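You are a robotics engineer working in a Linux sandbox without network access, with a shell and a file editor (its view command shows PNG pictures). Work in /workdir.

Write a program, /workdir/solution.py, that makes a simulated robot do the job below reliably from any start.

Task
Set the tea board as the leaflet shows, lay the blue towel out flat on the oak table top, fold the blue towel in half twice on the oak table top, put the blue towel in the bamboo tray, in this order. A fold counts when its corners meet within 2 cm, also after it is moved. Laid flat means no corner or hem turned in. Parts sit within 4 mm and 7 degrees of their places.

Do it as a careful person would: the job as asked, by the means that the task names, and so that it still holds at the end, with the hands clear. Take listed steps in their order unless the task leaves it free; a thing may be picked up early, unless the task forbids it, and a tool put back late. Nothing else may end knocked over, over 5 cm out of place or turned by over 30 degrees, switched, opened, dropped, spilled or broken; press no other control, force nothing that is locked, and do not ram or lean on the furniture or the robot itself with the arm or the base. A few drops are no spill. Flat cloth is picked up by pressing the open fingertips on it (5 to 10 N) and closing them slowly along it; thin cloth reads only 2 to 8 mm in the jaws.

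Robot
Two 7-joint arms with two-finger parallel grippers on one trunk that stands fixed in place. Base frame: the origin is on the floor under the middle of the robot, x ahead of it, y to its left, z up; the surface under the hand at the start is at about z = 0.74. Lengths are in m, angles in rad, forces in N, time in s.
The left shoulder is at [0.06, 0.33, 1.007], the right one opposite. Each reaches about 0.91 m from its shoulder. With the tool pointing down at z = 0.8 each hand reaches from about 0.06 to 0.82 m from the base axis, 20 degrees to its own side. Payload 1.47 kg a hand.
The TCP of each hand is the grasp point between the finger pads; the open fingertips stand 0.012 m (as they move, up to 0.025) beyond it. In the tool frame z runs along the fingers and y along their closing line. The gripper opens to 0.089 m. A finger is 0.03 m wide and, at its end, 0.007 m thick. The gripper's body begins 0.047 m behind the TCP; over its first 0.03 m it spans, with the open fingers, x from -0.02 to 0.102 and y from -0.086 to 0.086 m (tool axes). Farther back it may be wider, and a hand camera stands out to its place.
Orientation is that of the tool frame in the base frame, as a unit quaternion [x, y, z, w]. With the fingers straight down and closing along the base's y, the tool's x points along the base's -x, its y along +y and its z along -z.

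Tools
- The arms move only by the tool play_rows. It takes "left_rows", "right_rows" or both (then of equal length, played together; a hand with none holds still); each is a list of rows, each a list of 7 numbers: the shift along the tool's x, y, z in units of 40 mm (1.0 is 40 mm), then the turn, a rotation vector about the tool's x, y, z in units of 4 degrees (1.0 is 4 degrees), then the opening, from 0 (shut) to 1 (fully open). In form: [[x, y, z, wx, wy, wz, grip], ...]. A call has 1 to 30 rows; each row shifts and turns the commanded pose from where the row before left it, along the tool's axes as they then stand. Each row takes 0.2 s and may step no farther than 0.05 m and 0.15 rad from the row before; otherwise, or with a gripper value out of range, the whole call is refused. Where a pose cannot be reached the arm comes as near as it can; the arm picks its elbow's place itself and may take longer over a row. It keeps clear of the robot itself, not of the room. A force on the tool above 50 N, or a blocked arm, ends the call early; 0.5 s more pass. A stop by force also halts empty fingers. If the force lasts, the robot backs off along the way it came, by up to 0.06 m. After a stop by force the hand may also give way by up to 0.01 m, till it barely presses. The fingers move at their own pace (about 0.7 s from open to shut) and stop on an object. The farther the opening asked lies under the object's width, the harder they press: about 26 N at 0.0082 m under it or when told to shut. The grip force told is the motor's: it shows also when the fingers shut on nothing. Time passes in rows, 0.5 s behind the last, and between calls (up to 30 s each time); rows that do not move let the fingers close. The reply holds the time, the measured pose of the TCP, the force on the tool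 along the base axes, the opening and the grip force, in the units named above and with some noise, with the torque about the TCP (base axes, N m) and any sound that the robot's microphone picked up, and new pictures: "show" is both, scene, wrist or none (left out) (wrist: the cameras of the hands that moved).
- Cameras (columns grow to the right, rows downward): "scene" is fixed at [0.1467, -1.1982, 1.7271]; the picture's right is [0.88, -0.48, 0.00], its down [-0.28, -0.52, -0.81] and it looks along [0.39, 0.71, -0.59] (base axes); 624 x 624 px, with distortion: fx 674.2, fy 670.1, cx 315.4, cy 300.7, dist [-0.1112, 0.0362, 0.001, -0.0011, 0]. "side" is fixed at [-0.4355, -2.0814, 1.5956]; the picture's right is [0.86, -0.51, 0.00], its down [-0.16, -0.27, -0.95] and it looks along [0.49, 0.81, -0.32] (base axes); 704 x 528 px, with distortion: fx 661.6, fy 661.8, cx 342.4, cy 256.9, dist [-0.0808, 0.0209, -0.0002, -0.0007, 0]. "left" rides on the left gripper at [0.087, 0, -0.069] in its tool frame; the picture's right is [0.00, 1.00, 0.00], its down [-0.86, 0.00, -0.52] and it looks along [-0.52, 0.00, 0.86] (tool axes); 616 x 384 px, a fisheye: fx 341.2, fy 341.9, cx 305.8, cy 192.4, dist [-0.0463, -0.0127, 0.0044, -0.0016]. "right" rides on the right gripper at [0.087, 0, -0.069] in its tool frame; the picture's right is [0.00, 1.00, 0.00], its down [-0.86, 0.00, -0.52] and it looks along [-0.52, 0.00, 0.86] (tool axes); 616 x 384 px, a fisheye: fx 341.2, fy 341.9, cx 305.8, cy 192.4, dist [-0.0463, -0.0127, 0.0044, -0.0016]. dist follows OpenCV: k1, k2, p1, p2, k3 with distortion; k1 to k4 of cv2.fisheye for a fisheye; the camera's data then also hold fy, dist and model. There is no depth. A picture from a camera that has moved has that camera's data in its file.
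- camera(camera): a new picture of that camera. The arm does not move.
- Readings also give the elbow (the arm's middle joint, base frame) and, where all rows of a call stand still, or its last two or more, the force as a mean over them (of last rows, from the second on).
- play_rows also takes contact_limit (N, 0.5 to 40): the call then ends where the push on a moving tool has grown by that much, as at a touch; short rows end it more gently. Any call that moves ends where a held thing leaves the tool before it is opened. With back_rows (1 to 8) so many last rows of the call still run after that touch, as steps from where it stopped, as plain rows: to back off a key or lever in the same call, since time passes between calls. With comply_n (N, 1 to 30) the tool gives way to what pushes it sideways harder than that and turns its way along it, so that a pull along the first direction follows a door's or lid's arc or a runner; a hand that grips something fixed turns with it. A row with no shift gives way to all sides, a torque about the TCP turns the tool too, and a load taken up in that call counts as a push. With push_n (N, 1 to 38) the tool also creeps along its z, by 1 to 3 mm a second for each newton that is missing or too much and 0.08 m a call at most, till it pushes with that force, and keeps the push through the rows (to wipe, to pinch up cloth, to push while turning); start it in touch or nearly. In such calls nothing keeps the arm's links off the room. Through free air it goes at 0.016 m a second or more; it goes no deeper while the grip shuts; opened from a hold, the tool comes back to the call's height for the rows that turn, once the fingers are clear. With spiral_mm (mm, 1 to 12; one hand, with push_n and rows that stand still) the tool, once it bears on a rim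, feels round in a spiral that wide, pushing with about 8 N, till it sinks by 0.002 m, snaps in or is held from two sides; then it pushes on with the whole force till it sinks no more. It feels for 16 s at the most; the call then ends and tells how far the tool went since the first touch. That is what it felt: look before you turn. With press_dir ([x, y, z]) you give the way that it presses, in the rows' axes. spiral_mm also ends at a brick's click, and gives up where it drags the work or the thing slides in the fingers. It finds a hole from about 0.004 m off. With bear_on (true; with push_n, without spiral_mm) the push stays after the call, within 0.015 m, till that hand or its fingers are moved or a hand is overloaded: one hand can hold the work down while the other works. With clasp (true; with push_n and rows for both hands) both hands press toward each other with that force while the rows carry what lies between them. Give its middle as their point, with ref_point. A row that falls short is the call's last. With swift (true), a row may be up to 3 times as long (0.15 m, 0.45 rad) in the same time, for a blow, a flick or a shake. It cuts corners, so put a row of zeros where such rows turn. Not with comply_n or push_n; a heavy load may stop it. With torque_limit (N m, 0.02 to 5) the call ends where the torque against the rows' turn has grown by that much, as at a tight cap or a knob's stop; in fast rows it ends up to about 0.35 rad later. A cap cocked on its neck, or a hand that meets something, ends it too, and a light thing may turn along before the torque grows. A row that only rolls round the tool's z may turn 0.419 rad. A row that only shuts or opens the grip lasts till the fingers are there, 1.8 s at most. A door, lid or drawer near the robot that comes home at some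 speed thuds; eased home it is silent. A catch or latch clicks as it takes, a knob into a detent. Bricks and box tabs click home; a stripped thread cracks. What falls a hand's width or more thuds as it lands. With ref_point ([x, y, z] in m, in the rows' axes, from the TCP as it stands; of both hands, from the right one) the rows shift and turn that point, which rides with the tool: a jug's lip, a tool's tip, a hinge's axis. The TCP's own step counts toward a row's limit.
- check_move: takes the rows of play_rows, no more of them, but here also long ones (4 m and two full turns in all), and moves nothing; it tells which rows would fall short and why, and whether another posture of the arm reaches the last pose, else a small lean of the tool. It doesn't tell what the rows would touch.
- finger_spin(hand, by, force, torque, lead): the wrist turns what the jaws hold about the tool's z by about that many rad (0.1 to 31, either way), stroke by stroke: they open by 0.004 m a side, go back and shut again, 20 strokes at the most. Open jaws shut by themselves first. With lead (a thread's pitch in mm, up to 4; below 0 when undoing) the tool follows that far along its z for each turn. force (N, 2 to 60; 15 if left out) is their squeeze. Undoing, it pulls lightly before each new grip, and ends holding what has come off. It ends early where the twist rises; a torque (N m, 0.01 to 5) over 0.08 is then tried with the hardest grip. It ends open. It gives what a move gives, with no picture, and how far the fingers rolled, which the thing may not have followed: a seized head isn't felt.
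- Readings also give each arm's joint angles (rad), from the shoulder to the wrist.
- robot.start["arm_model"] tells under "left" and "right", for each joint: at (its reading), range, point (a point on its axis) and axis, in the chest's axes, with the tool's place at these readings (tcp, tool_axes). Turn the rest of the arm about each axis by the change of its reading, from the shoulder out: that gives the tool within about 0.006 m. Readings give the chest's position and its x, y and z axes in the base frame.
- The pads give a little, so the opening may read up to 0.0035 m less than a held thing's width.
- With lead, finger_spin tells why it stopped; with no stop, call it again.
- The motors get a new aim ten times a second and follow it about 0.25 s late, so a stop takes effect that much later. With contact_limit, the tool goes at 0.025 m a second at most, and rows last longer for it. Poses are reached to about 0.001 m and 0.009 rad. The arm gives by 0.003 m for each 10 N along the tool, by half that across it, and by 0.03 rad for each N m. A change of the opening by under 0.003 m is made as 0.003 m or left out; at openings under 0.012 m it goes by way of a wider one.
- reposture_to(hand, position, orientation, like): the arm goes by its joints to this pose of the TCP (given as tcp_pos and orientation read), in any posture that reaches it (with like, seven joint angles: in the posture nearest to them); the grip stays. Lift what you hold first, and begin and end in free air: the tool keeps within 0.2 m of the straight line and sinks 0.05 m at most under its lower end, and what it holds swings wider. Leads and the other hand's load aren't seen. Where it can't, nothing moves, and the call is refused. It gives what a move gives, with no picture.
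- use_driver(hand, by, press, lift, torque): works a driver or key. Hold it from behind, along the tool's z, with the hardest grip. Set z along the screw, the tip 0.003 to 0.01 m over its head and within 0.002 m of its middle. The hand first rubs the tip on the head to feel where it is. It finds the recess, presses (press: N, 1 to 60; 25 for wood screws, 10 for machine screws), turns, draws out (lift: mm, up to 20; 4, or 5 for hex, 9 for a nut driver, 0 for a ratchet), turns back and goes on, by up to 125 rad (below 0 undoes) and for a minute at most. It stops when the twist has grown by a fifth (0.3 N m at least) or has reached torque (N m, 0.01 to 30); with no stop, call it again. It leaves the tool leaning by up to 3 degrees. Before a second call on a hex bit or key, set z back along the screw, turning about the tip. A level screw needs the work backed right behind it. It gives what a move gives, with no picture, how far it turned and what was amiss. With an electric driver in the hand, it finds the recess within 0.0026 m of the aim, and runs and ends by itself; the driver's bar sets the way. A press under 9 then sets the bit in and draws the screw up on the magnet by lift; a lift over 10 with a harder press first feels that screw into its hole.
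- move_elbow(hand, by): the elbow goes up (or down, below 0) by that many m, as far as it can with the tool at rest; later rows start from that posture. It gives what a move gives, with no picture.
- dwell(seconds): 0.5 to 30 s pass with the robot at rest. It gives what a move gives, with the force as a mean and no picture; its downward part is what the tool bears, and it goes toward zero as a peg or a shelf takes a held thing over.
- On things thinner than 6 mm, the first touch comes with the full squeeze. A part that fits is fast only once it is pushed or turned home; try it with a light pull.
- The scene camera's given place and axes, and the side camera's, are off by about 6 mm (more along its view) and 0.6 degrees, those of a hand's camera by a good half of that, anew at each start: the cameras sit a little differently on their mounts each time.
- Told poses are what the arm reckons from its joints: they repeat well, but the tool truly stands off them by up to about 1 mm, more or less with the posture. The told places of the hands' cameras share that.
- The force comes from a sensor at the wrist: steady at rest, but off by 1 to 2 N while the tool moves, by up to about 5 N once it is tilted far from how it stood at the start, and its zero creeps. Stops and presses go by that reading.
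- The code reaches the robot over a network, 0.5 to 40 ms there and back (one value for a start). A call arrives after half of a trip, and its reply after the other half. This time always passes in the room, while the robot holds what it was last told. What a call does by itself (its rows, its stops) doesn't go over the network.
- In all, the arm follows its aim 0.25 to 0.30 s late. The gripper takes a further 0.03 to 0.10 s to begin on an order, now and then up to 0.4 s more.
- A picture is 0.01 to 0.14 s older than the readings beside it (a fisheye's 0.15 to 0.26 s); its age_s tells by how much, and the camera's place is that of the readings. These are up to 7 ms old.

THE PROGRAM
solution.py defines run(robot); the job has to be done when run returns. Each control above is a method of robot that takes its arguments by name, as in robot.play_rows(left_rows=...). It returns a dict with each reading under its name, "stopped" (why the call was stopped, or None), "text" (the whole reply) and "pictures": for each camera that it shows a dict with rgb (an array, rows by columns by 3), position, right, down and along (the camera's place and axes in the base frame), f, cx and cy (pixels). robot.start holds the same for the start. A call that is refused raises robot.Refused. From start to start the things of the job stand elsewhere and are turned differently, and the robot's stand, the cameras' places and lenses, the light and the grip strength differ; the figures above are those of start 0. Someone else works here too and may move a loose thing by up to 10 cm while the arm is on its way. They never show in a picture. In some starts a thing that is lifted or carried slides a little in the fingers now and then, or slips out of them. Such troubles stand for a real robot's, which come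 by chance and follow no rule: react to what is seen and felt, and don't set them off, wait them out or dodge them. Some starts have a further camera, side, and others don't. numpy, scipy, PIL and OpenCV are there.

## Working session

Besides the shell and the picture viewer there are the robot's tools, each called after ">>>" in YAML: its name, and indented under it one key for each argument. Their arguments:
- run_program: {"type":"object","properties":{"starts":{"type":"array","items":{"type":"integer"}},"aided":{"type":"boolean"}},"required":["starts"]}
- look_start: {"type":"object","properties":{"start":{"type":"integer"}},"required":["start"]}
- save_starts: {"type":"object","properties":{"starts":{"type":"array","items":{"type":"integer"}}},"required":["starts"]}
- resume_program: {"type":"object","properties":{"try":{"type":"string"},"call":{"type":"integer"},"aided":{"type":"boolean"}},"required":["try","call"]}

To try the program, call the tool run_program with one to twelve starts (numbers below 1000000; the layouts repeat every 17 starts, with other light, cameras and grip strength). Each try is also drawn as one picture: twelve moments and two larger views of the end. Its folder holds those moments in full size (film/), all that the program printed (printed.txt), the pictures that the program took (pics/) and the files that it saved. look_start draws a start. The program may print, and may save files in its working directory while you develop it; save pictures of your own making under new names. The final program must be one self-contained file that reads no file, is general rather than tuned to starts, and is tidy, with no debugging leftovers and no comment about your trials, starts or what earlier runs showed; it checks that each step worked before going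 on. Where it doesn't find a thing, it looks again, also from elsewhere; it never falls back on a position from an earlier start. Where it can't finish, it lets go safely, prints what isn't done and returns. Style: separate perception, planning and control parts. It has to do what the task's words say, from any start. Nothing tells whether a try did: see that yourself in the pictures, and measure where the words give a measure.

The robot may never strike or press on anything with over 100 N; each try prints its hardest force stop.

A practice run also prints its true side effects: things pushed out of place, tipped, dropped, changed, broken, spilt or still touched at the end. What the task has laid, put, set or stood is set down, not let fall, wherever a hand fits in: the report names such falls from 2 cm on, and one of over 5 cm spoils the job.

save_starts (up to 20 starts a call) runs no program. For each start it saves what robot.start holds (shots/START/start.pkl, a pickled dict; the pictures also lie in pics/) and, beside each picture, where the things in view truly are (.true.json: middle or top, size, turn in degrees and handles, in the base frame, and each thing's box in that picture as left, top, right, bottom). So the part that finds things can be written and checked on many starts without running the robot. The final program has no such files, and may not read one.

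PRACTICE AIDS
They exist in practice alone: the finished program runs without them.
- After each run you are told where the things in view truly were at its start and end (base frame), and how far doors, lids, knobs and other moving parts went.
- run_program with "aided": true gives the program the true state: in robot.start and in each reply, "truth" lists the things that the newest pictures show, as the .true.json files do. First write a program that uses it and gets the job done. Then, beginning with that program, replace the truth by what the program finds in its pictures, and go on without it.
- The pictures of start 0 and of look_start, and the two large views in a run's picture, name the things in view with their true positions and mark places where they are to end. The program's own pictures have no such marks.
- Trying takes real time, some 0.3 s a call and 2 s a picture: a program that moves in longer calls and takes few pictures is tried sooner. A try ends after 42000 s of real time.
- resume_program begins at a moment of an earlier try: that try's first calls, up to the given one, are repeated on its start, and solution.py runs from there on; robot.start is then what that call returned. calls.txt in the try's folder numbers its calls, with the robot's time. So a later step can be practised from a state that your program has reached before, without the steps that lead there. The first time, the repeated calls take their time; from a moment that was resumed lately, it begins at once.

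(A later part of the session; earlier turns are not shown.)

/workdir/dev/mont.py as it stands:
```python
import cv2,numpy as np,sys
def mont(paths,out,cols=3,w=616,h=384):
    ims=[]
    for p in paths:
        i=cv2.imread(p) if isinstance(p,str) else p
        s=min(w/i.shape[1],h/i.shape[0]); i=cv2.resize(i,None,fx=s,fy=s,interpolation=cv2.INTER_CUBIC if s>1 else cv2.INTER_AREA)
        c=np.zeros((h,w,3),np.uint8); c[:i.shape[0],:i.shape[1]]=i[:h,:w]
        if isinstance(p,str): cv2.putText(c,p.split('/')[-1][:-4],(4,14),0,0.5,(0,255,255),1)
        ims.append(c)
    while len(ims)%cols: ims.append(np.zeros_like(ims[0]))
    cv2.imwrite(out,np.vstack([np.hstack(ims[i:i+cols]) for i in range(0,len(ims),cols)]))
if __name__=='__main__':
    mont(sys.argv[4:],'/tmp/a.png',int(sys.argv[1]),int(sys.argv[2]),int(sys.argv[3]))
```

```bash
cd /workdir/runs; for d in 031_*; do echo "== $d $(grep -c '^LOOK' $d/log.txt) looks; $(grep '^FOLD1' $d/log.txt | cut -c1-20) $(grep '^FAILED' $d/log.txt) $(tail -1 $d/log.txt)"; grep "^SITE\|lifted z" $d/log.txt; done; cat 031_start1168/log.txt
```

```text
== 031_start1020 4 looks; FOLD1 True 21.4 call  real 2680.0995786190033
SITE 0 push 7 opening 0.044 reads 2.6 Fz 8.4 moved [  7   7  -4 -13] ids [0 1 3 2] z [7 8 8 8] top 0.769
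SITE 1 push 7 opening 0.044 reads 3.5 Fz 6.5 moved [ 17  18 -15 -14] ids [0 1 2 3] z [7 8 8 7] top 0.766
SITE 2 push 7 opening 0.044 reads 1.9 Fz 7.1 moved [ 0  0 -6  0] ids [0 1 2 3] z [6 7 8 7] top 0.764
SITE 3 push 7 opening 0.036 reads 7.0 Fz 6.4 moved [ -9 -10   0   0] ids [0 1 2 3] z [6 7 9 9] top 0.766
   lifted z [71 79  9  9] 0.0019
SITE 4 push 14 opening 0.036 reads 9.0 Fz 14.6 moved [ 14  15 -22 -24] ids [0 1 2 3] z [3 6 9 9] top 0.772
   lifted z [ 4  6 59 59] 0.0026
== 031_start1038 5 looks; FOLD1 True 7.5 call   real 2985.859367132187
SITE 0 push 14 opening 0.044 reads 7.2 Fz 14.1 moved [ 15  12 -16 -14] ids [2 1 3 0] z [3 1 8 1] top 0.777
SITE 1 push 14 opening 0.044 reads 7.6 Fz 12.8 moved [10 14 -2 -2] ids [2 1 3 0] z [4 1 9 1] top 0.768
SITE 2 push 14 opening 0.044 reads 9.6 Fz 13.2 moved [  1   0 -21 -22] ids [2 1 3 0] z [2 1 9 1] top 0.769
SITE 3 push 14 opening 0.036 reads 10.8 Fz 13.7 moved [-10 -10   0   0] ids [2 1 3 0] z [4 1 9 1] top 0.76
   lifted z [60  1  9  1] 0.0104
SITE 4 push 25 opening 0.036 reads 6.4 Fz 25.0 moved [5 4 6 5] ids [2 1 3 0] z [2 1 9 1] top 0.758
   lifted z [ 6  1 60 43] 0.0064
== 031_start1056 5 looks; FOLD1 True 5.2 call   real 2977.1671829223633
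SITE 0 push 25 opening 0.044 reads 4.3 Fz 24.3 moved [ 12  12 -20 -20] ids [2 1 0 3] z [2 1 6 7] top 0.765
SITE 1 push 25 opening 0.044 reads 5.7 Fz 24.3 moved [12 12 -1 -2] ids [2 1 0 3] z [2 2 6 7] top 0.762
SITE 2 push 25 opening 0.044 reads 2.7 Fz 23.6 moved [  3   2 -16 -16] ids [2 1 3 0] z [3 2 7 6] top 0.767
SITE 3 push 25 opening 0.036 reads 10.0 Fz 23.6 moved [-12 -11   0   0] ids [2 1 3 0] z [3 2 7 5] top 0.763
   lifted z [42  4  7  5] 0.0097
SITE 4 push 7 opening 0.036 reads 7.3 Fz 8.3 moved [10 11 14 14] ids [2 1 3 0] z [1 2 7 5] top 0.759
   lifted z [ 1  2 62 61] 0.0073
== 031_start1074 4 looks; FOLD1 True 7.2 call   real 2841.350029706955
SITE 0 push 14 opening 0.058 reads 5.5 Fz 15.2 moved [ 25  23 -29 -27] ids [2 1 3 0] z [1 1 1 1] top 0.784
SITE 1 push 14 opening 0.058 reads 10.3 Fz 13.8 moved [23 21 -1  0] ids [2 1 3 0] z [1 1 1 1] top 0.776
SITE 2 push 14 opening 0.058 reads 10.3 Fz 14.3 moved [  0   1 -13  -9] ids [2 1 3 0] z [1 1 1 1] top 0.769
SITE 3 push 7 opening 0.05 reads 4.8 Fz 6.4 moved [-24 -23   0   0] ids [2 1 3 0] z [1 1 2 1] top 0.769
   lifted z [59 56  3  1] 0.004
SITE 4 push 14 opening 0.05 reads 7.7 Fz 14.9 moved [ 9 10 13 11] ids [2 1 3 0] z [1 1 3 1] top 0.772
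   lifted z [ 1  1 62 55] 0.004
== 031_start1094 4 looks; FOLD1 True 9.3 call  FAILED Refused('the controller broke the call off; the robot may have moved') real 2711.5591926574707
SITE 0 push 25 opening 0.058 reads 75.5 Fz 24.2 moved [ 32  37 -30 -30] ids [0 1 3 2] z [7 8 5 6] top 0.774
== 031_start1112 5 looks; FOLD1 True 13.6 call  real 3150.0637362003326
SITE 0 push 25 opening 0.034 reads 4.0 Fz 24.1 moved [ 10   9 -18 -18] ids [2 1 3 0] z [15 11  2  1] top 0.768
SITE 1 push 25 opening 0.034 reads 2.9 Fz 26.6 moved [ 4  5 -6 -5] ids [2 1 3 0] z [15 11  2  1] top 0.768
SITE 2 push 25 opening 0.034 reads 2.3 Fz 24.8 moved [  4   3 -13 -13] ids [2 1 3 0] z [16 11  2  1] top 0.765
SITE 3 push 25 opening 0.05 reads 10.0 Fz 24.0 moved [-11  -9  -1   0] ids [2 1 3 0] z [16 11  2  1] top 0.766
   lifted z [50 52  2  1] 0.0036
SITE 4 push 7 opening 0.05 reads 8.5 Fz 7.1 moved [  5   5  -8 -14] ids [2 1 3 0] z [ 3 11  2  1] top 0.77
   lifted z [ 7 12 60 55] 0.0085
== 031_start1130 6 looks; FOLD1 True 10.4 call  real 3400.3736848831177
SITE 0 push 7 opening 0.044 reads 1.9 Fz 9.1 moved [  8  16 -11  -4] ids [3 0 1 2] z [14 20  7  8] top 0.76
SITE 1 push 14 opening 0.044 reads 7.6 Fz 13.9 moved [17 15 -9 -9] ids [3 0 1 2] z [13 13  5  7] top 0.785
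SITE 2 push 25 opening 0.044 reads 2.7 Fz 23.1 moved [ 6  7 -8 -6] ids [3 0 1 2] z [13 13  5  6] top 0.775
SITE 3 push 7 opening 0.036 reads 7.6 Fz 8.5 moved [-4 -9  0 -1] ids [3 0 1 2] z [13 14  5  9] top 0.773
   lifted z [14 17  6  9] 0.0
SITE 4 push 14 opening 0.036 reads 3.0 Fz 15.5 moved [ 7  7 10 -1] ids [3 0 1 2] z [14 18  6  9] top 0.769
   lifted z [14 18 78 81] 0.0027
== 031_start1148 5 looks; FOLD1 True 10.3 call  real 2901.954155921936
SITE 0 push 14 opening 0.044 reads 8.4 Fz 14.2 moved [ 15  14 -15 -14] ids [2 1 3 0] z [13 13  3  3] top 0.777
SITE 1 push 25 opening 0.044 reads 8.0 Fz 25.4 moved [  9   9 -12 -11] ids [2 1 3 0] z [13 13  4  4] top 0.779
SITE 2 push 14 opening 0.058 reads 11.2 Fz 13.9 moved [  6   6 -18 -16] ids [2 1 3 0] z [11 12  4  3] top 0.763
SITE 3 push 14 opening 0.036 reads 7.2 Fz 14.2 moved [-7 -6  0  0] ids [2 1 3 0] z [14 14  3  1] top 0.763
   lifted z [71 71  3  3] 0.0047
SITE 4 push 25 opening 0.036 reads 9.7 Fz 24.7 moved [ 7  6 10 -3] ids [2 1 3 0] z [5 6 3 2] top 0.766
   lifted z [10  9 46 26] 0.0091
== 031_start1168 0 looks;  FAILED Unfinished('the tea board could not be measured') real 252.32614159584045
== 031_start1186 5 looks; FOLD1 True 13.2 call FAILED Refused('the controller broke the call off; the robot may have moved') real 2828.884858608246
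SITE 0 push 14 opening 0.058 reads 7.6 Fz 13.7 moved [ 31  31 -19 -19] ids [2 1 3 0] z [ 1  1 12  1] top 0.778
== 031_start1205 6 looks;  FAILED Unfinished('time') real 2903.9635965824127
== 031_start1223 6 looks; FOLD1 True 8.1 call   real 3161.069129228592
SITE 0 push 25 opening 0.034 reads 7.2 Fz 24.9 moved [ 12  12 -17 -17] ids [2 1 0 3] z [1 3 1 3] top 0.768
SITE 1 push 7 opening 0.044 reads 2.0 Fz 8.1 moved [ 4  0 -3 -5] ids [2 1 0 3] z [1 2 1 3] top 0.764
SITE 2 push 14 opening 0.044 reads 4.4 Fz 13.5 moved [  2   2 -15 -14] ids [2 1 0 3] z [2 1 1 4] top 0.769
SITE 3 push 25 opening 0.05 reads 10.8 Fz 25.5 moved [-11 -12  -1  -2] ids [2 1 0 3] z [2 1 1 5] top 0.766
   lifted z [53 43  1  7] 0.0032
SITE 4 push 7 opening 0.05 reads 8.8 Fz 7.3 moved [ 7  8 13 13] ids [1 2 0 3] z [3 1 1 7] top 0.764
   lifted z [ 3  1 41 56] 0.0081

FAILED Unfinished('the tea board could not be measured')
real 252.32614159584045
```

```bash
cd /workdir/runs; for s in 1094 1186; do echo == $s; grep -v "^ " 031_start$s/trace.txt | tail -6 | cut -c1-330; tail -14 031_start$s/log.txt | cut -c1-200; tail -3 031_start$s/calls.txt; done; for s in 1038 1056 1148; do echo == $s; grep -v "^ " 031_start$s/trace.txt | grep -B1 -A1 "above\|50 N\|force on the tool [^c]" | cut -c1-400; done
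```

```text
== 1094
190 camera pics/225_left.png _run_code/snap/view
191 t=341.4 real=2089 _run_module_as_main/_run_code/jaws  | l [0.431, 0.0581, 0.7283] F[0.9, 0.4, 16.5] op0.0747 M[0.14, 0.07, -0.02] ff7 q 0.3 0.4 0.3 2.3 -0.3 0.4 0.9
192 t=342.6 real=2108 _run_module_as_main/_run_code/lift_off stopped in row 3 (left hand): the held thing left the tool; the commanded pose is now the measured one | l [0.4275, 0.0612, 0.7795] F[0.2, 0.0, 0.2] op0.0241 M[0.0, 0.02, -0.01] ff0 q 0.3 0.3 0.3 2.3 -0.2 0.6 0.8
193 t=344.6 real=2119 _run_code/approach/travel  | l [0.4264, 0.0177, 0.8312] F[0.2, -0.3, 0.2] op0.0577 M[0.05, 0.03, -0.01] ff0 q 0.3 0.3 0.4 2.2 -0.1 0.7 0.8 | r [0.3603, -0.5498, 1.0404] F[-0.1, 0.2, 0.1] op0.0888 M[-0.04, -0.01, -0.01] ff0 q -0.0 -0.4 -0.5 2.2 -0.2 1.3 -1.2
194 t=345.5 real=2125 _run_code/pinch/touch_down  | l [0.4274, 0.0185, 0.788] F[0.0, 0.1, -0.2] op0.0577 M[-0.02, 0.01, 0.0] ff0 q 0.3 0.3 0.4 2.2 -0.2 0.6 0.9
195 t=347.0 real=2142 _run_code/pinch/touch_down  | l [0.4279, 0.018, 0.7656] F[-0.1, -0.2, -0.1] op0.0577 M[0.03, -0.01, -0.01] ff0 q 0.4 0.4 0.3 2.2 -0.3 0.6 0.9
  File "solution.py", line 1426, in play
    self.reading = self.robot.play_rows(**rows, **options)
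                   ~~~~~~~~~~~~~~~~~~~~^^^^^^^^^^^^^^^^^^^
  File "solution.py", line 2250, in call
    r = getattr(s.r, name)(**kw)
    return self._answer()
           ~~~~~~~~~~~~^^
Refused: the controller broke the call off; the robot may have moved

FAILED Refused('the controller broke the call off; the robot may have moved')
real 2711.5591926574707
193 344.6 s play_rows
194 345.5 s play_rows
195 347.0 s play_rows
== 1186
187 camera pics/222_right.png _run_code/snap/view
188 t=347.9 real=2230 _run_module_as_main/_run_code/jaws  | r [0.5236, 0.0025, 0.7668] F[0.7, 0.7, 9.8] op0.0251 M[0.11, -0.02, -0.01] ff0 q 0.1 0.7 0.6 1.8 -0.5 0.8 1.0
189 t=349.0 real=2242 _run_module_as_main/_run_code/lift_off  | r [0.5215, -0.0, 0.8202] F[-0.4, -0.2, 0.5] op0.0251 M[0.03, -0.06, 0.0] ff0 q 0.1 0.6 0.6 1.8 -0.4 0.9 0.9
190 t=350.9 real=2249 _run_code/approach/travel  | l [0.3604, 0.5503, 1.0405] F[0.2, -0.7, -0.8] op0.0304 M[0.12, 0.04, 0.02] ff0 q 0.0 -0.4 -0.5 2.2 -0.2 1.3 1.2 | r [0.5203, -0.0547, 0.8308] F[-0.3, -0.2, 0.4] op0.0581 M[0.03, -0.05, -0.01] ff0 q -0.1 0.5 0.7 1.9 -0.4 0.9 0.8
191 t=351.9 real=2252 _run_code/pinch/touch_down  | r [0.5208, -0.0556, 0.7891] F[-0.3, -0.1, 0.4] op0.0585 M[0.03, -0.05, 0.0] ff0 q -0.0 0.6 0.6 1.9 -0.4 0.8 0.8
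192 t=353.4 real=2260 _run_code/pinch/touch_down  | r [0.5209, -0.0544, 0.7654] F[0.0, -0.3, 0.7] op0.0585 M[0.05, -0.01, 0.0] ff0 q 0.0 0.6 0.6 2.0 -0.5 0.7 0.9
  File "solution.py", line 1426, in play
    self.reading = self.robot.play_rows(**rows, **options)
                   ~~~~~~~~~~~~~~~~~~~~^^^^^^^^^^^^^^^^^^^
  File "solution.py", line 2250, in call
    r = getattr(s.r, name)(**kw)
    return self._answer()
           ~~~~~~~~~~~~^^
Refused: the controller broke the call off; the robot may have moved

FAILED Refused('the controller broke the call off; the robot may have moved')
real 2828.884858608246
190 350.9 s play_rows
191 351.9 s play_rows
192 353.4 s play_rows
== 1038
229 camera pics/267_left.png _run_code/snap/view
230 t=428.7 real=2963 _run_module_as_main/_run_code stopped in row 3 (left hand): the force on the tool passed its limit at 50 N (the readings are from after the  | l [0.4816, 0.1512, 0.7667] F[-0.7, -0.7, 1.8] op0.0064 M[0.08, -0.07, 0.01] ff17 q 0.3 0.3 0.1 2.3 0.0 0.5 0.4 !! stops so far: 1, the hardest at 50 N
231 t=429.7 real=2976 _run_module_as_main/_run_code/jaws  | l [0.4821, 0.1511, 0.7704] F[-0.4, -0.6, 0.3] op0.0248 M[0.1, -0.06, -0.01] ff0 q 0.3 0.3 0.1 2.3 0.0 0.5 0.4 !! stops so far: 1, the hardest at 50 N
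232 t=430.9 real=2986 _run_module_as_main/_run_code/lift_off  | l [0.4823, 0.1509, 0.8309] F[-0.4, -0.8, 0.6] op0.0248 M[0.12, -0.06, 0.0] ff0 q 0.3 0.2 0.1 2.3 0.0 0.7 0.4 !! stops so far: 1, the hardest at 50 N
== 1056
226 camera pics/263_right.png _run_code/snap/view
227 t=409.3 real=2748 _run_module_as_main/_run_code stopped in row 3 (right hand): the force on the tool passed its limit at 50 N (the readings are from after the | r [0.3773, -0.1157, 0.7673] F[0.4, -1.6, 3.1] op0.0097 M[0.1, 0.15, 0.01] ff19 q 0.2 0.1 0.4 2.6 -0.1 0.4 0.6 !! stops so far: 1, the hardest at 50 N
228 t=410.3 real=2761 _run_module_as_main/_run_code/jaws  | r [0.3777, -0.116, 0.7716] F[0.6, -0.6, -0.4] op0.0248 M[0.08, 0.09, 0.01] ff0 q 0.2 0.1 0.4 2.6 -0.1 0.4 0.6 !! stops so far: 1, the hardest at 50 N
229 t=411.4 real=2772 _run_module_as_main/_run_code/lift_off  | r [0.3764, -0.1158, 0.8319] F[0.5, -0.8, -0.5] op0.0248 M[0.11, 0.08, 0.01] ff0 q 0.2 -0.1 0.4 2.6 0.1 0.6 0.5 !! stops so far: 1, the hardest at 50 N
230 t=415.0 real=2781 _run_code/approach/travel  | l [0.3729, 0.1304, 0.8328] F[0.6, -0.3, 0.0] op0.0481 M[0.04, 0.08, 0.0] ff0 q 0.2 -0.1 0.4 2.6 0.1 0.6 0.5 | r [0.3615, -0.5499, 1.0399] F[0.8, -0.8, -0.5] op0.0248 M[0.11, 0.12, 0.0] ff0 q -0.2 -0.4 -0.4 2.2 -0.1 1.3 -0.5 !! stops so far: 1, the hardest at 50 N
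231 t=415.9 real=2784 _run_code/pinch/touch_down  | l [0.3728, 0.1318, 0.7911] F[0.6, -0.3, 0.2] op0.0481 M[0.02, 0.08, -0.01] ff0 q 0.2 0.0 0.4 2.6 0.0 0.5 0.5 !! stops so far: 1, the hardest at 50 N
232 t=417.5 real=2792 _run_code/pinch/touch_down  | l [0.3728, 0.1316, 0.7666] F[0.7, -0.1, 0.4] op0.0481 M[0.01, 0.1, 0.0] ff0 q 0.2 0.1 0.4 2.6 -0.0 0.4 0.6 !! stops so far: 1, the hardest at 50 N
233 t=427.7 real=2908 _run_code/pinch/jaws  | l [0.3752, 0.1296, 0.767] F[0.3, 0.6, 8.3] op0.0073 M[-0.06, 0.14, 0.0] ff7 q 0.2 0.1 0.4 2.6 -0.0 0.4 0.6 !! stops so far: 1, the hardest at 50 N
234 camera pics/271_left.png _run_code/snap/view
235 t=428.9 real=2929 _run_module_as_main/_run_code  | l [0.3725, 0.1306, 0.8231] F[0.5, -0.1, 0.0] op0.0073 M[-0.01, 0.08, 0.0] ff7 q 0.2 -0.1 0.4 2.6 0.1 0.6 0.5 !! stops so far: 1, the hardest at 50 N
236 camera pics/274_left.png _run_code/snap/view
237 t=430.1 real=2953 _run_module_as_main/_run_code  | l [0.3739, 0.1305, 0.7707] F[-0.5, 0.1, 4.4] op0.0073 M[0.02, 0.07, 0.0] ff7 q 0.2 0.1 0.4 2.6 -0.0 0.4 0.6 !! stops so far: 1, the hardest at 50 N
238 t=431.1 real=2967 _run_module_as_main/_run_code/jaws  | l [0.3736, 0.1308, 0.7729] F[0.5, -0.1, -0.1] op0.0248 M[0.0, 0.06, -0.01] ff0 q 0.2 0.1 0.4 2.6 -0.0 0.4 0.6 !! stops so far: 1, the hardest at 50 N
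239 t=432.2 real=2977 _run_module_as_main/_run_code/lift_off  | l [0.3729, 0.1309, 0.8334] F[0.6, 0.0, 0.0] op0.0243 M[-0.02, 0.09, 0.0] ff0 q 0.2 -0.1 0.4 2.6 0.1 0.6 0.5 !! stops so far: 1, the hardest at 50 N
== 1148
220 camera pics/258_left.png _run_code/snap/view
221 t=406.6 real=2877 _run_module_as_main/_run_code stopped in row 3 (left hand): the force on the tool passed its limit at 50 N (the readings are from after the  | l [0.4313, 0.2228, 0.7669] F[0.1, -0.2, 0.8] op0.0091 M[-0.01, 0.06, 0.01] ff28 q 0.2 0.1 0.1 2.6 0.0 0.4 0.2 !! stops so far: 1, the hardest at 50 N
222 t=407.5 real=2889 _run_module_as_main/_run_code/jaws  | l [0.4315, 0.2228, 0.7702] F[0.2, -0.2, 0.0] op0.0253 M[0.0, 0.01, 0.01] ff0 q 0.2 0.1 0.1 2.6 0.0 0.4 0.2 !! stops so far: 1, the hardest at 50 N
223 t=408.6 real=2902 _run_module_as_main/_run_code/lift_off  | l [0.4313, 0.2229, 0.831] F[-0.1, 0.1, -0.1] op0.0253 M[-0.02, -0.03, 0.01] ff0 q 0.2 -0.1 0.1 2.5 0.1 0.6 0.2 !! stops so far: 1, the hardest at 50 N
```

```bash
cd /workdir/runs; cut -c1-150 031_start1168/trace.txt | head -20; python3 ../dev/mont.py 3 616 384 $(ls 031_start1168/pics/*_right.png | sed -n '2,7p')
```

```text
1 t=1.9 real=4 _run_module_as_main/_run_code/reposture  | l [0.3608, 0.3296, 1.0402] F[0.2, 0.0, -0.2] op0.0889 M[0.0, 0.02, -0.01] ff0 q 0.5 -0.7 -0.
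2 t=3.8 real=8 _run_module_as_main/_run_code/reposture  | r [0.3596, -0.3301, 1.0397] F[0.3, 0.4, -0.5] op0.0889 M[-0.06, 0.05, 0.0] ff0 q 0.5 -0.7 -0
3 t=6.3 real=14 lookout/look_from/travel  | r [0.409, 0.0204, 1.0676] F[0.3, -0.5, 0.0] op0.0889 M[0.09, 0.03, -0.03] ff0 q 0.7 0.4 -0.1 1.3 0.3 1.8 -
4 camera pics/005_right.png lookout/look_from/view
5 t=8.9 real=22 lookout/look_from/travel  | r [0.4074, -0.36, 1.0681] F[-0.1, -0.2, 0.0] op0.0889 M[0.03, -0.02, -0.01] ff0 q 0.3 -0.1 -0.4 1.8 0.0 1.
6 camera pics/007_right.png lookout/look_from/view
7 t=13.4 real=35 calibrate/look_from/travel  | r [0.4966, -0.2387, 0.9149] F[0.2, -0.2, -0.1] op0.0889 M[0.03, 0.03, 0.01] ff0 q 0.4 -0.0 -0.2 2.2 0.0
8 camera pics/010_right.png calibrate/look_from/view
9 t=17.0 real=44 calibrate/look_from/travel  | r [0.5503, -0.2451, 0.8932] F[0.0, -0.1, 0.1] op0.0889 M[0.03, 0.0, -0.01] ff0 q 0.4 0.2 -0.4 2.1 0.5 0
10 camera pics/012_right.png calibrate/look_from/view
11 t=21.2 real=54 calibrate/look_from/travel  | r [0.4988, -0.2407, 0.9454] F[0.3, -0.4, 0.0] op0.0889 M[0.05, 0.04, 0.03] ff0 q 0.1 -0.3 0.1 2.7 -0.4
12 camera pics/015_right.png calibrate/look_from/view
13 t=25.2 real=65 calibrate/look_from/travel  | r [0.5514, -0.2634, 0.8924] F[0.1, -0.4, 0.3] op0.0889 M[0.07, 0.01, 0.0] ff0 q 0.0 0.2 0.2 2.1 -0.2 0
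14 camera pics/017_right.png calibrate/look_from/view
15 t=33.2 real=89 lookout/look_from/travel  | r [0.4344, -0.0271, 1.0451] F[-0.2, 0.0, 0.2] op0.0889 M[0.03, 0.0, 0.0] ff0 q 0.1 0.3 0.6 1.5 0.0 1.7 -
16 t=35.3 real=96 lookout/look_from/travel  | r [0.4108, 0.0218, 1.0667] F[0.5, -0.1, 0.0] op0.0889 M[0.02, 0.06, 0.0] ff0 q 0.1 0.5 0.8 1.3 0.0 1.8 -
17 camera pics/021_right.png lookout/look_from/view
18 t=37.9 real=105 lookout/look_from/travel  | r [0.4082, -0.3606, 1.0682] F[0.4, 0.1, -0.1] op0.0889 M[-0.01, 0.07, 0.01] ff0 q -0.5 -0.1 0.3 1.8 0.1
19 camera pics/023_right.png lookout/look_from/view
20 t=42.4 real=121 calibrate/look_from/travel  | r [0.4975, -0.2383, 0.9148] F[0.3, -0.3, -0.4] op0.0889 M[0.05, 0.05, 0.0] ff0 q -0.3 -0.0 0.5 2.2 0.
```

View /tmp/a.png

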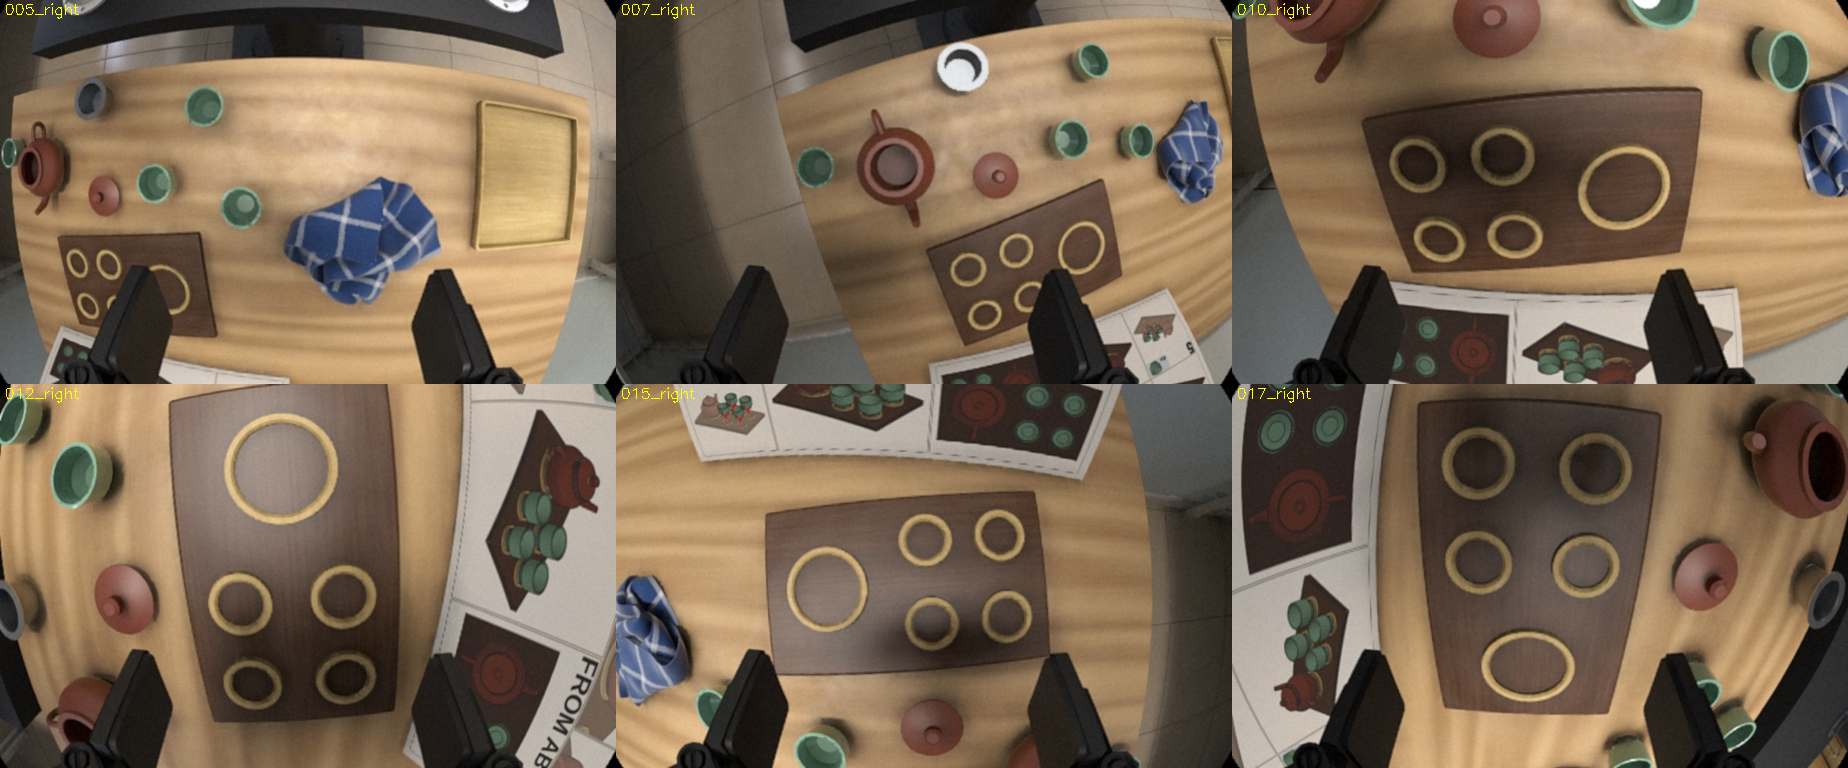

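```bash
cd /workdir; ls; wc -l parts/*.py dev/*.py
```

```text
build.sh
dev
old
parts
pics
rep
runs
shots
solution.py
start0
    16 parts/00_head.py
    87 parts/10_geometry.py
    72 parts/20_view.py
   262 parts/22_tea_sight.py
    90 parts/24_table_sight.py
    61 parts/25_tray_sight.py
   190 parts/26_cloth_sight.py
   168 parts/40_plan.py
   417 parts/44_cloth_plan.py
   127 parts/50_control.py
    62 parts/60_station.py
   290 parts/70_tea.py
   166 parts/75_cloth_hands.py
   228 parts/80_towel.py
    24 dev/ana13.py
    31 dev/base0.py
    23 dev/cam.py
    36 dev/cfeat.py
    10 dev/close.py
    25 dev/dbg.py
    21 dev/ears.py
    37 dev/exp1.py
     9 dev/exp10.py
    17 dev/exp11.py
     9 dev/exp12.py
    26 dev/exp13.py
    41 dev/exp14.py
    72 dev/exp15.py
    44 dev/exp16.py
    33 dev/exp17.py
    54 dev/exp18.py
    59 dev/exp19.py
    10 dev/exp2.py
    53 dev/exp20.py
    56 dev/exp21.py
    25 dev/exp3.py
    41 dev/exp4.py
   179 dev/exp5.py
   240 dev/exp6.py
    33 dev/exp7.py
    55 dev/exp8.py
    31 dev/exp9.py
    17 dev/folds.py
    24 dev/frames.py
    22 dev/held.py
    20 dev/hems.py
    16 dev/jumps.py
    19 dev/kites.py
    14 dev/lays.py
    46 dev/lib.py
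    16 dev/maps.py
    75 dev/mock.py
    13 dev/mont.py
    13 dev/moves.py
    18 dev/plaid.py
    31 dev/plancheck.py
    13 dev/stage.py
    38 dev/states.py
    17 dev/sum.py
    14 dev/tags.py
    16 dev/tr.py
   112 dev/wrap.py
  4084 total
```

```bash
cd /workdir; cat parts/75_cloth_hands.py
```

```text
# ---------------------------------------------------------------- control: hands on the towel

class ClothHands:
    """Pinches the towel with one hand or two, moves it by the fingertips and lets go of it."""

    EMPTY = 0.0007          # jaws that close to less than this hold nothing
    FIRM = 0.0013           # and to less than this, too little
    ASIDE = 0.22            # how far outward a hand waits that has nothing to do

    def __init__(self, station):
        self.station, self.arms, self.z = station, station.arms, station.z
        self.hands = []

    def tips(self, hand):
        pose = self.arms.pose(hand)
        return pose.p + TIP * pose.axes[:, 2]

    def middle(self):
        return np.mean([self.tips(hand) for hand in self.hands], axis=0)

    def yaws(self):
        return {hand: self.arms.pose(hand).yaw for hand in SHOULDER}

    def holding(self):
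        return [hand for hand in self.hands if self.arms.opening(hand) > self.EMPTY]

    def approach(self, grasp, shut=False):
        """Brings the hands over their holds; a hand that has none gets out of the way."""
        poses = {hand: hold.pose(grasp.yaws[hand], self.z).shifted(0.07 * UP) for hand, hold in grasp.holds.items()}
        openings = {hand: 0.0 if shut else hold.opening for hand, hold in grasp.holds.items()}
        if len(poses) == 1:
            other = OTHER[next(iter(poses))]
            return self.station.travel({**poses, other: self.station.home(other, self.ASIDE)}, openings, rest=1, ceiling=0.15)
        across = poses["left"].p - poses["right"].p
        more = unit(across) * max(0.0, 0.26 - norm(across)) / 2 + 0.055 * UP
        wide = {"left": poses["left"].shifted(more), "right": poses["right"].shifted(more * [-1, -1, 1])}
        return self.station.travel(wide, openings, ceiling=0.15) and \
            self.arms.move({hand: [within_reach(hand, pose)] for hand, pose in poses.items()}, speed=0.15, rest=1)

    def touch_down(self, poses):
        """Lowers the hands to poses in which the fingertips would be on the table; False if something is in the way."""
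        self.hands = list(poses)
        if not self.arms.move({hand: [pose.shifted(0.028 * UP)] for hand, pose in poses.items()}, speed=0.12):
            return False
        self.arms.move({hand: [pose.shifted(0.004 * UP)] for hand, pose in poses.items()}, speed=0.025, contact_limit=8)
        return all(self.arms.pose(hand).p[2] < pose.p[2] + 0.018 for hand, pose in poses.items())

    def pinch(self, grasp, push=7):
        """Presses the open fingertips down and shuts them slowly; True if every hand has cloth."""
        if not self.touch_down({hand: hold.pose(grasp.yaws[hand], self.z) for hand, hold in grasp.holds.items()}):
            return False
        opening = max(hold.opening for hold in grasp.holds.values())
        self.arms.jaws(dict.fromkeys(self.hands, 0.0), rows=round(opening / 0.0068), before=6, after=1, push_n=push)
        return all(self.FIRM < self.arms.opening(hand) and self.tips(hand)[2] < self.z + 0.018 for hand in self.hands)

    def shift_grip(self, grasp):
        """Lets go of a pinched ridge, which stays standing, and takes it at another place, just over the table."""
        (hand, hold), = grasp.holds.items()
        pose = hold.pose(grasp.yaws[hand], self.z)
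        self.arms.jaws({hand: 0.025}, rows=2, shifts={hand: 0.004 * UP})
        self.arms.go(hand, self.arms.pose(hand).shifted(0.04 * UP), speed=0.1)
        return (self.arms.go(hand, pose.shifted(0.045 * UP), opening=hold.opening, speed=0.1, rest=1)
                and self.arms.go(hand, pose.shifted(0.006 * UP), speed=0.05)
                and self.arms.jaws({hand: 0.0}, rows=6, after=2) and self.arms.opening(hand) > self.FIRM)

    def scoop(self, hand, wall):
        """Slips the lower finger under the spine that rests on a wall, and shuts the upper one on it."""
        self.hands, yaw = [hand], self.arms.pose(hand).yaw
        way = wall.way_under() + self.z * UP
        poses = [wall.scoop_pose(tip, yaw, wall.SCOOP_OPENING) for tip in way]
        return (self.arms.go(hand, poses[1], speed=0.08) and self.arms.go(hand, *poses[2:], speed=0.025, contact_limit=6)
                and self.arms.jaws({hand: 0.0}, rows=7, after=2, shifts={hand: wall.scoop_pose(way[-1], yaw, 0.004).p - poses[-1].p})
                and self.arms.opening(hand) > self.FIRM)

    def smooth(self, grasp):
        """Presses the shut fingertips on the cloth and opens them, which draws out a crease."""
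        (hand, hold), = grasp.holds.items()
        if self.touch_down({hand: replace(hold, opening=0.0).pose(grasp.yaws[hand], self.z)}):
            self.arms.jaws({hand: hold.opening}, rows=round(hold.opening / 0.008), before=3, after=1, push_n=5)
        self.lift_off()

    def carry(self, way, turns=None, leans=None, slack=0.0, speed=0.2, **options):
        """Takes the point between the fingertips along a way; turns and leans, if given, are the
        hands' at each stop. True if it got there with the cloth in all hands."""
        paths = {}
        for hand in self.hands:
            offset, yaw = (self.tips(hand) - self.middle())[:2], self.arms.pose(hand).yaw
            paths[hand] = [fingertips_at(hand, place + at(turned(offset - slack / 2 * unit(offset), turn), 0.0), yaw + turn, lean)
                           for place, turn, lean in zip(way, turns or [0.0] * len(way), leans or [(0, 0)] * len(way))]
        return self.arms.move(paths, speed=speed, **options) and self.holding() == self.hands

    def stretch(self, most):
        """Draws the hands apart until the cloth is taut."""
        apart = norm(self.tips("left") - self.tips("right"))
        if apart < most - 0.004:
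            self.carry([self.middle()], slack=apart - most, speed=0.014, contact_limit=2.5)

    def hang(self, lay, turn, speed):
        """Lifts the cloth and turns it on the way to the start of the lay."""
        start, first = self.middle(), lay.track()[0] + self.z * UP
        high = at(lay.middle if lay.length > 0.75 * SIDE else start, first[2])
        rise = [start + 0.04 * UP, at((2 * start + high) / 3, self.z + 0.62 * (high[2] - self.z)), high]
        shares = (0.25, 0.5, 0.75, 1.0)
        return self.carry(rise + [high + share * (first - high) for share in shares],
                          [0, 0, 0] + [share * turn for share in shares], [(0, 0)] * 6 + [lay.slant],
                          slack=0.003, speed=speed, rest=2)

    def lay_down(self, lay, speed):
        return self.carry(lay.track() + self.z * UP, leans=lay.leans(), slack=0.004, speed=speed, rest=1)

    def tip_over(self, way):
        """Lets go of an edge that was dragged along a way. It is left standing, and would be tucked
        under if pressed as it is; so the shut fingertips tip it inward first, and then draw it flat."""
        if not self.carry([at(self.middle()[:2] + 0.005 * heading(way), self.z + 0.006)], speed=0.03):
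            return False
        poses = {hand: self.arms.pose(hand).shifted((self.z - self.tips(hand)[2]) * UP) for hand in self.hands}
        lines = {hand: unit(at(pose.axes[:, 1], 0.0)) for hand, pose in poses.items()}
        outs = {hand: line * np.sign(line[:2] @ heading(way)) for hand, line in lines.items()}

        def through(*stops, **options):
            self.arms.move({hand: [poses[hand].shifted(out * outs[hand] + height * UP) for out, height in stops]
                            for hand in self.hands}, **options)

        self.arms.jaws(dict.fromkeys(self.hands, 0.03), rows=2)
        through((0.0, 0.028), (0.018, 0.028), speed=0.1)
        through((0.018, 0.028), openings=dict.fromkeys(self.hands, 0.0), rest=1)
        self.seen("released")
        if self.holding():
            return False
        through((0.017, 0.021), (-0.01, 0.006), speed=0.035, rest=1)
        self.seen("tipped")
        self.arms.jaws(dict.fromkeys(self.hands, 0.0), rows=4, before=3, push_n=4, shifts={hand: 0.022 * out for hand, out in outs.items()})
        self.lift_off()
        self.seen("flat")
        return True

    def seen(self, tag):
        pass

    def lift_off(self):
        self.arms.move({hand: [self.arms.pose(hand).shifted(0.06 * UP)] for hand in self.hands}, speed=0.1)

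    def draw(self, wall, way, leans):
        """Draws the held spine along a way toward a wall of the tray, or over it."""
        return self.carry(way + self.z * UP, leans=[wall.lean(angle) for angle in leans], speed=0.08, rest=1)

    def set_down(self, place):
        """Brings held cloth down on the table as it comes, as near to a place as the arms allow."""
        for share in (1.0, 0.5, 0.0):
            here = self.middle()
            over = here + share * (at(place, min(here[2], self.z + 0.22)) - here)
            if here[2] > self.z + 0.035 and self.holding():
                self.hands = self.holding()
                self.carry([over, at(over, self.z + 0.025)], speed=0.12)

    def let_go(self, way=None):
        """Opens the jaws and lifts them, drawing them off the cloth along a way."""
        away = np.zeros(2) if way is None else heading(way)
        self.arms.jaws(dict.fromkeys(self.hands, 0.05 if way is None else 0.03), rows=2)
        poses = {hand: self.arms.pose(hand) for hand in self.hands}
        self.arms.move({hand: [fingertips_at(hand, self.tips(hand) + by, pose.yaw, pose.lean)
                               for by in (at(0.03 * away, 0.018), at(0.035 * away, 0.07))]
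                        for hand, pose in poses.items()}, speed=0.1)
        self.hands = []
```

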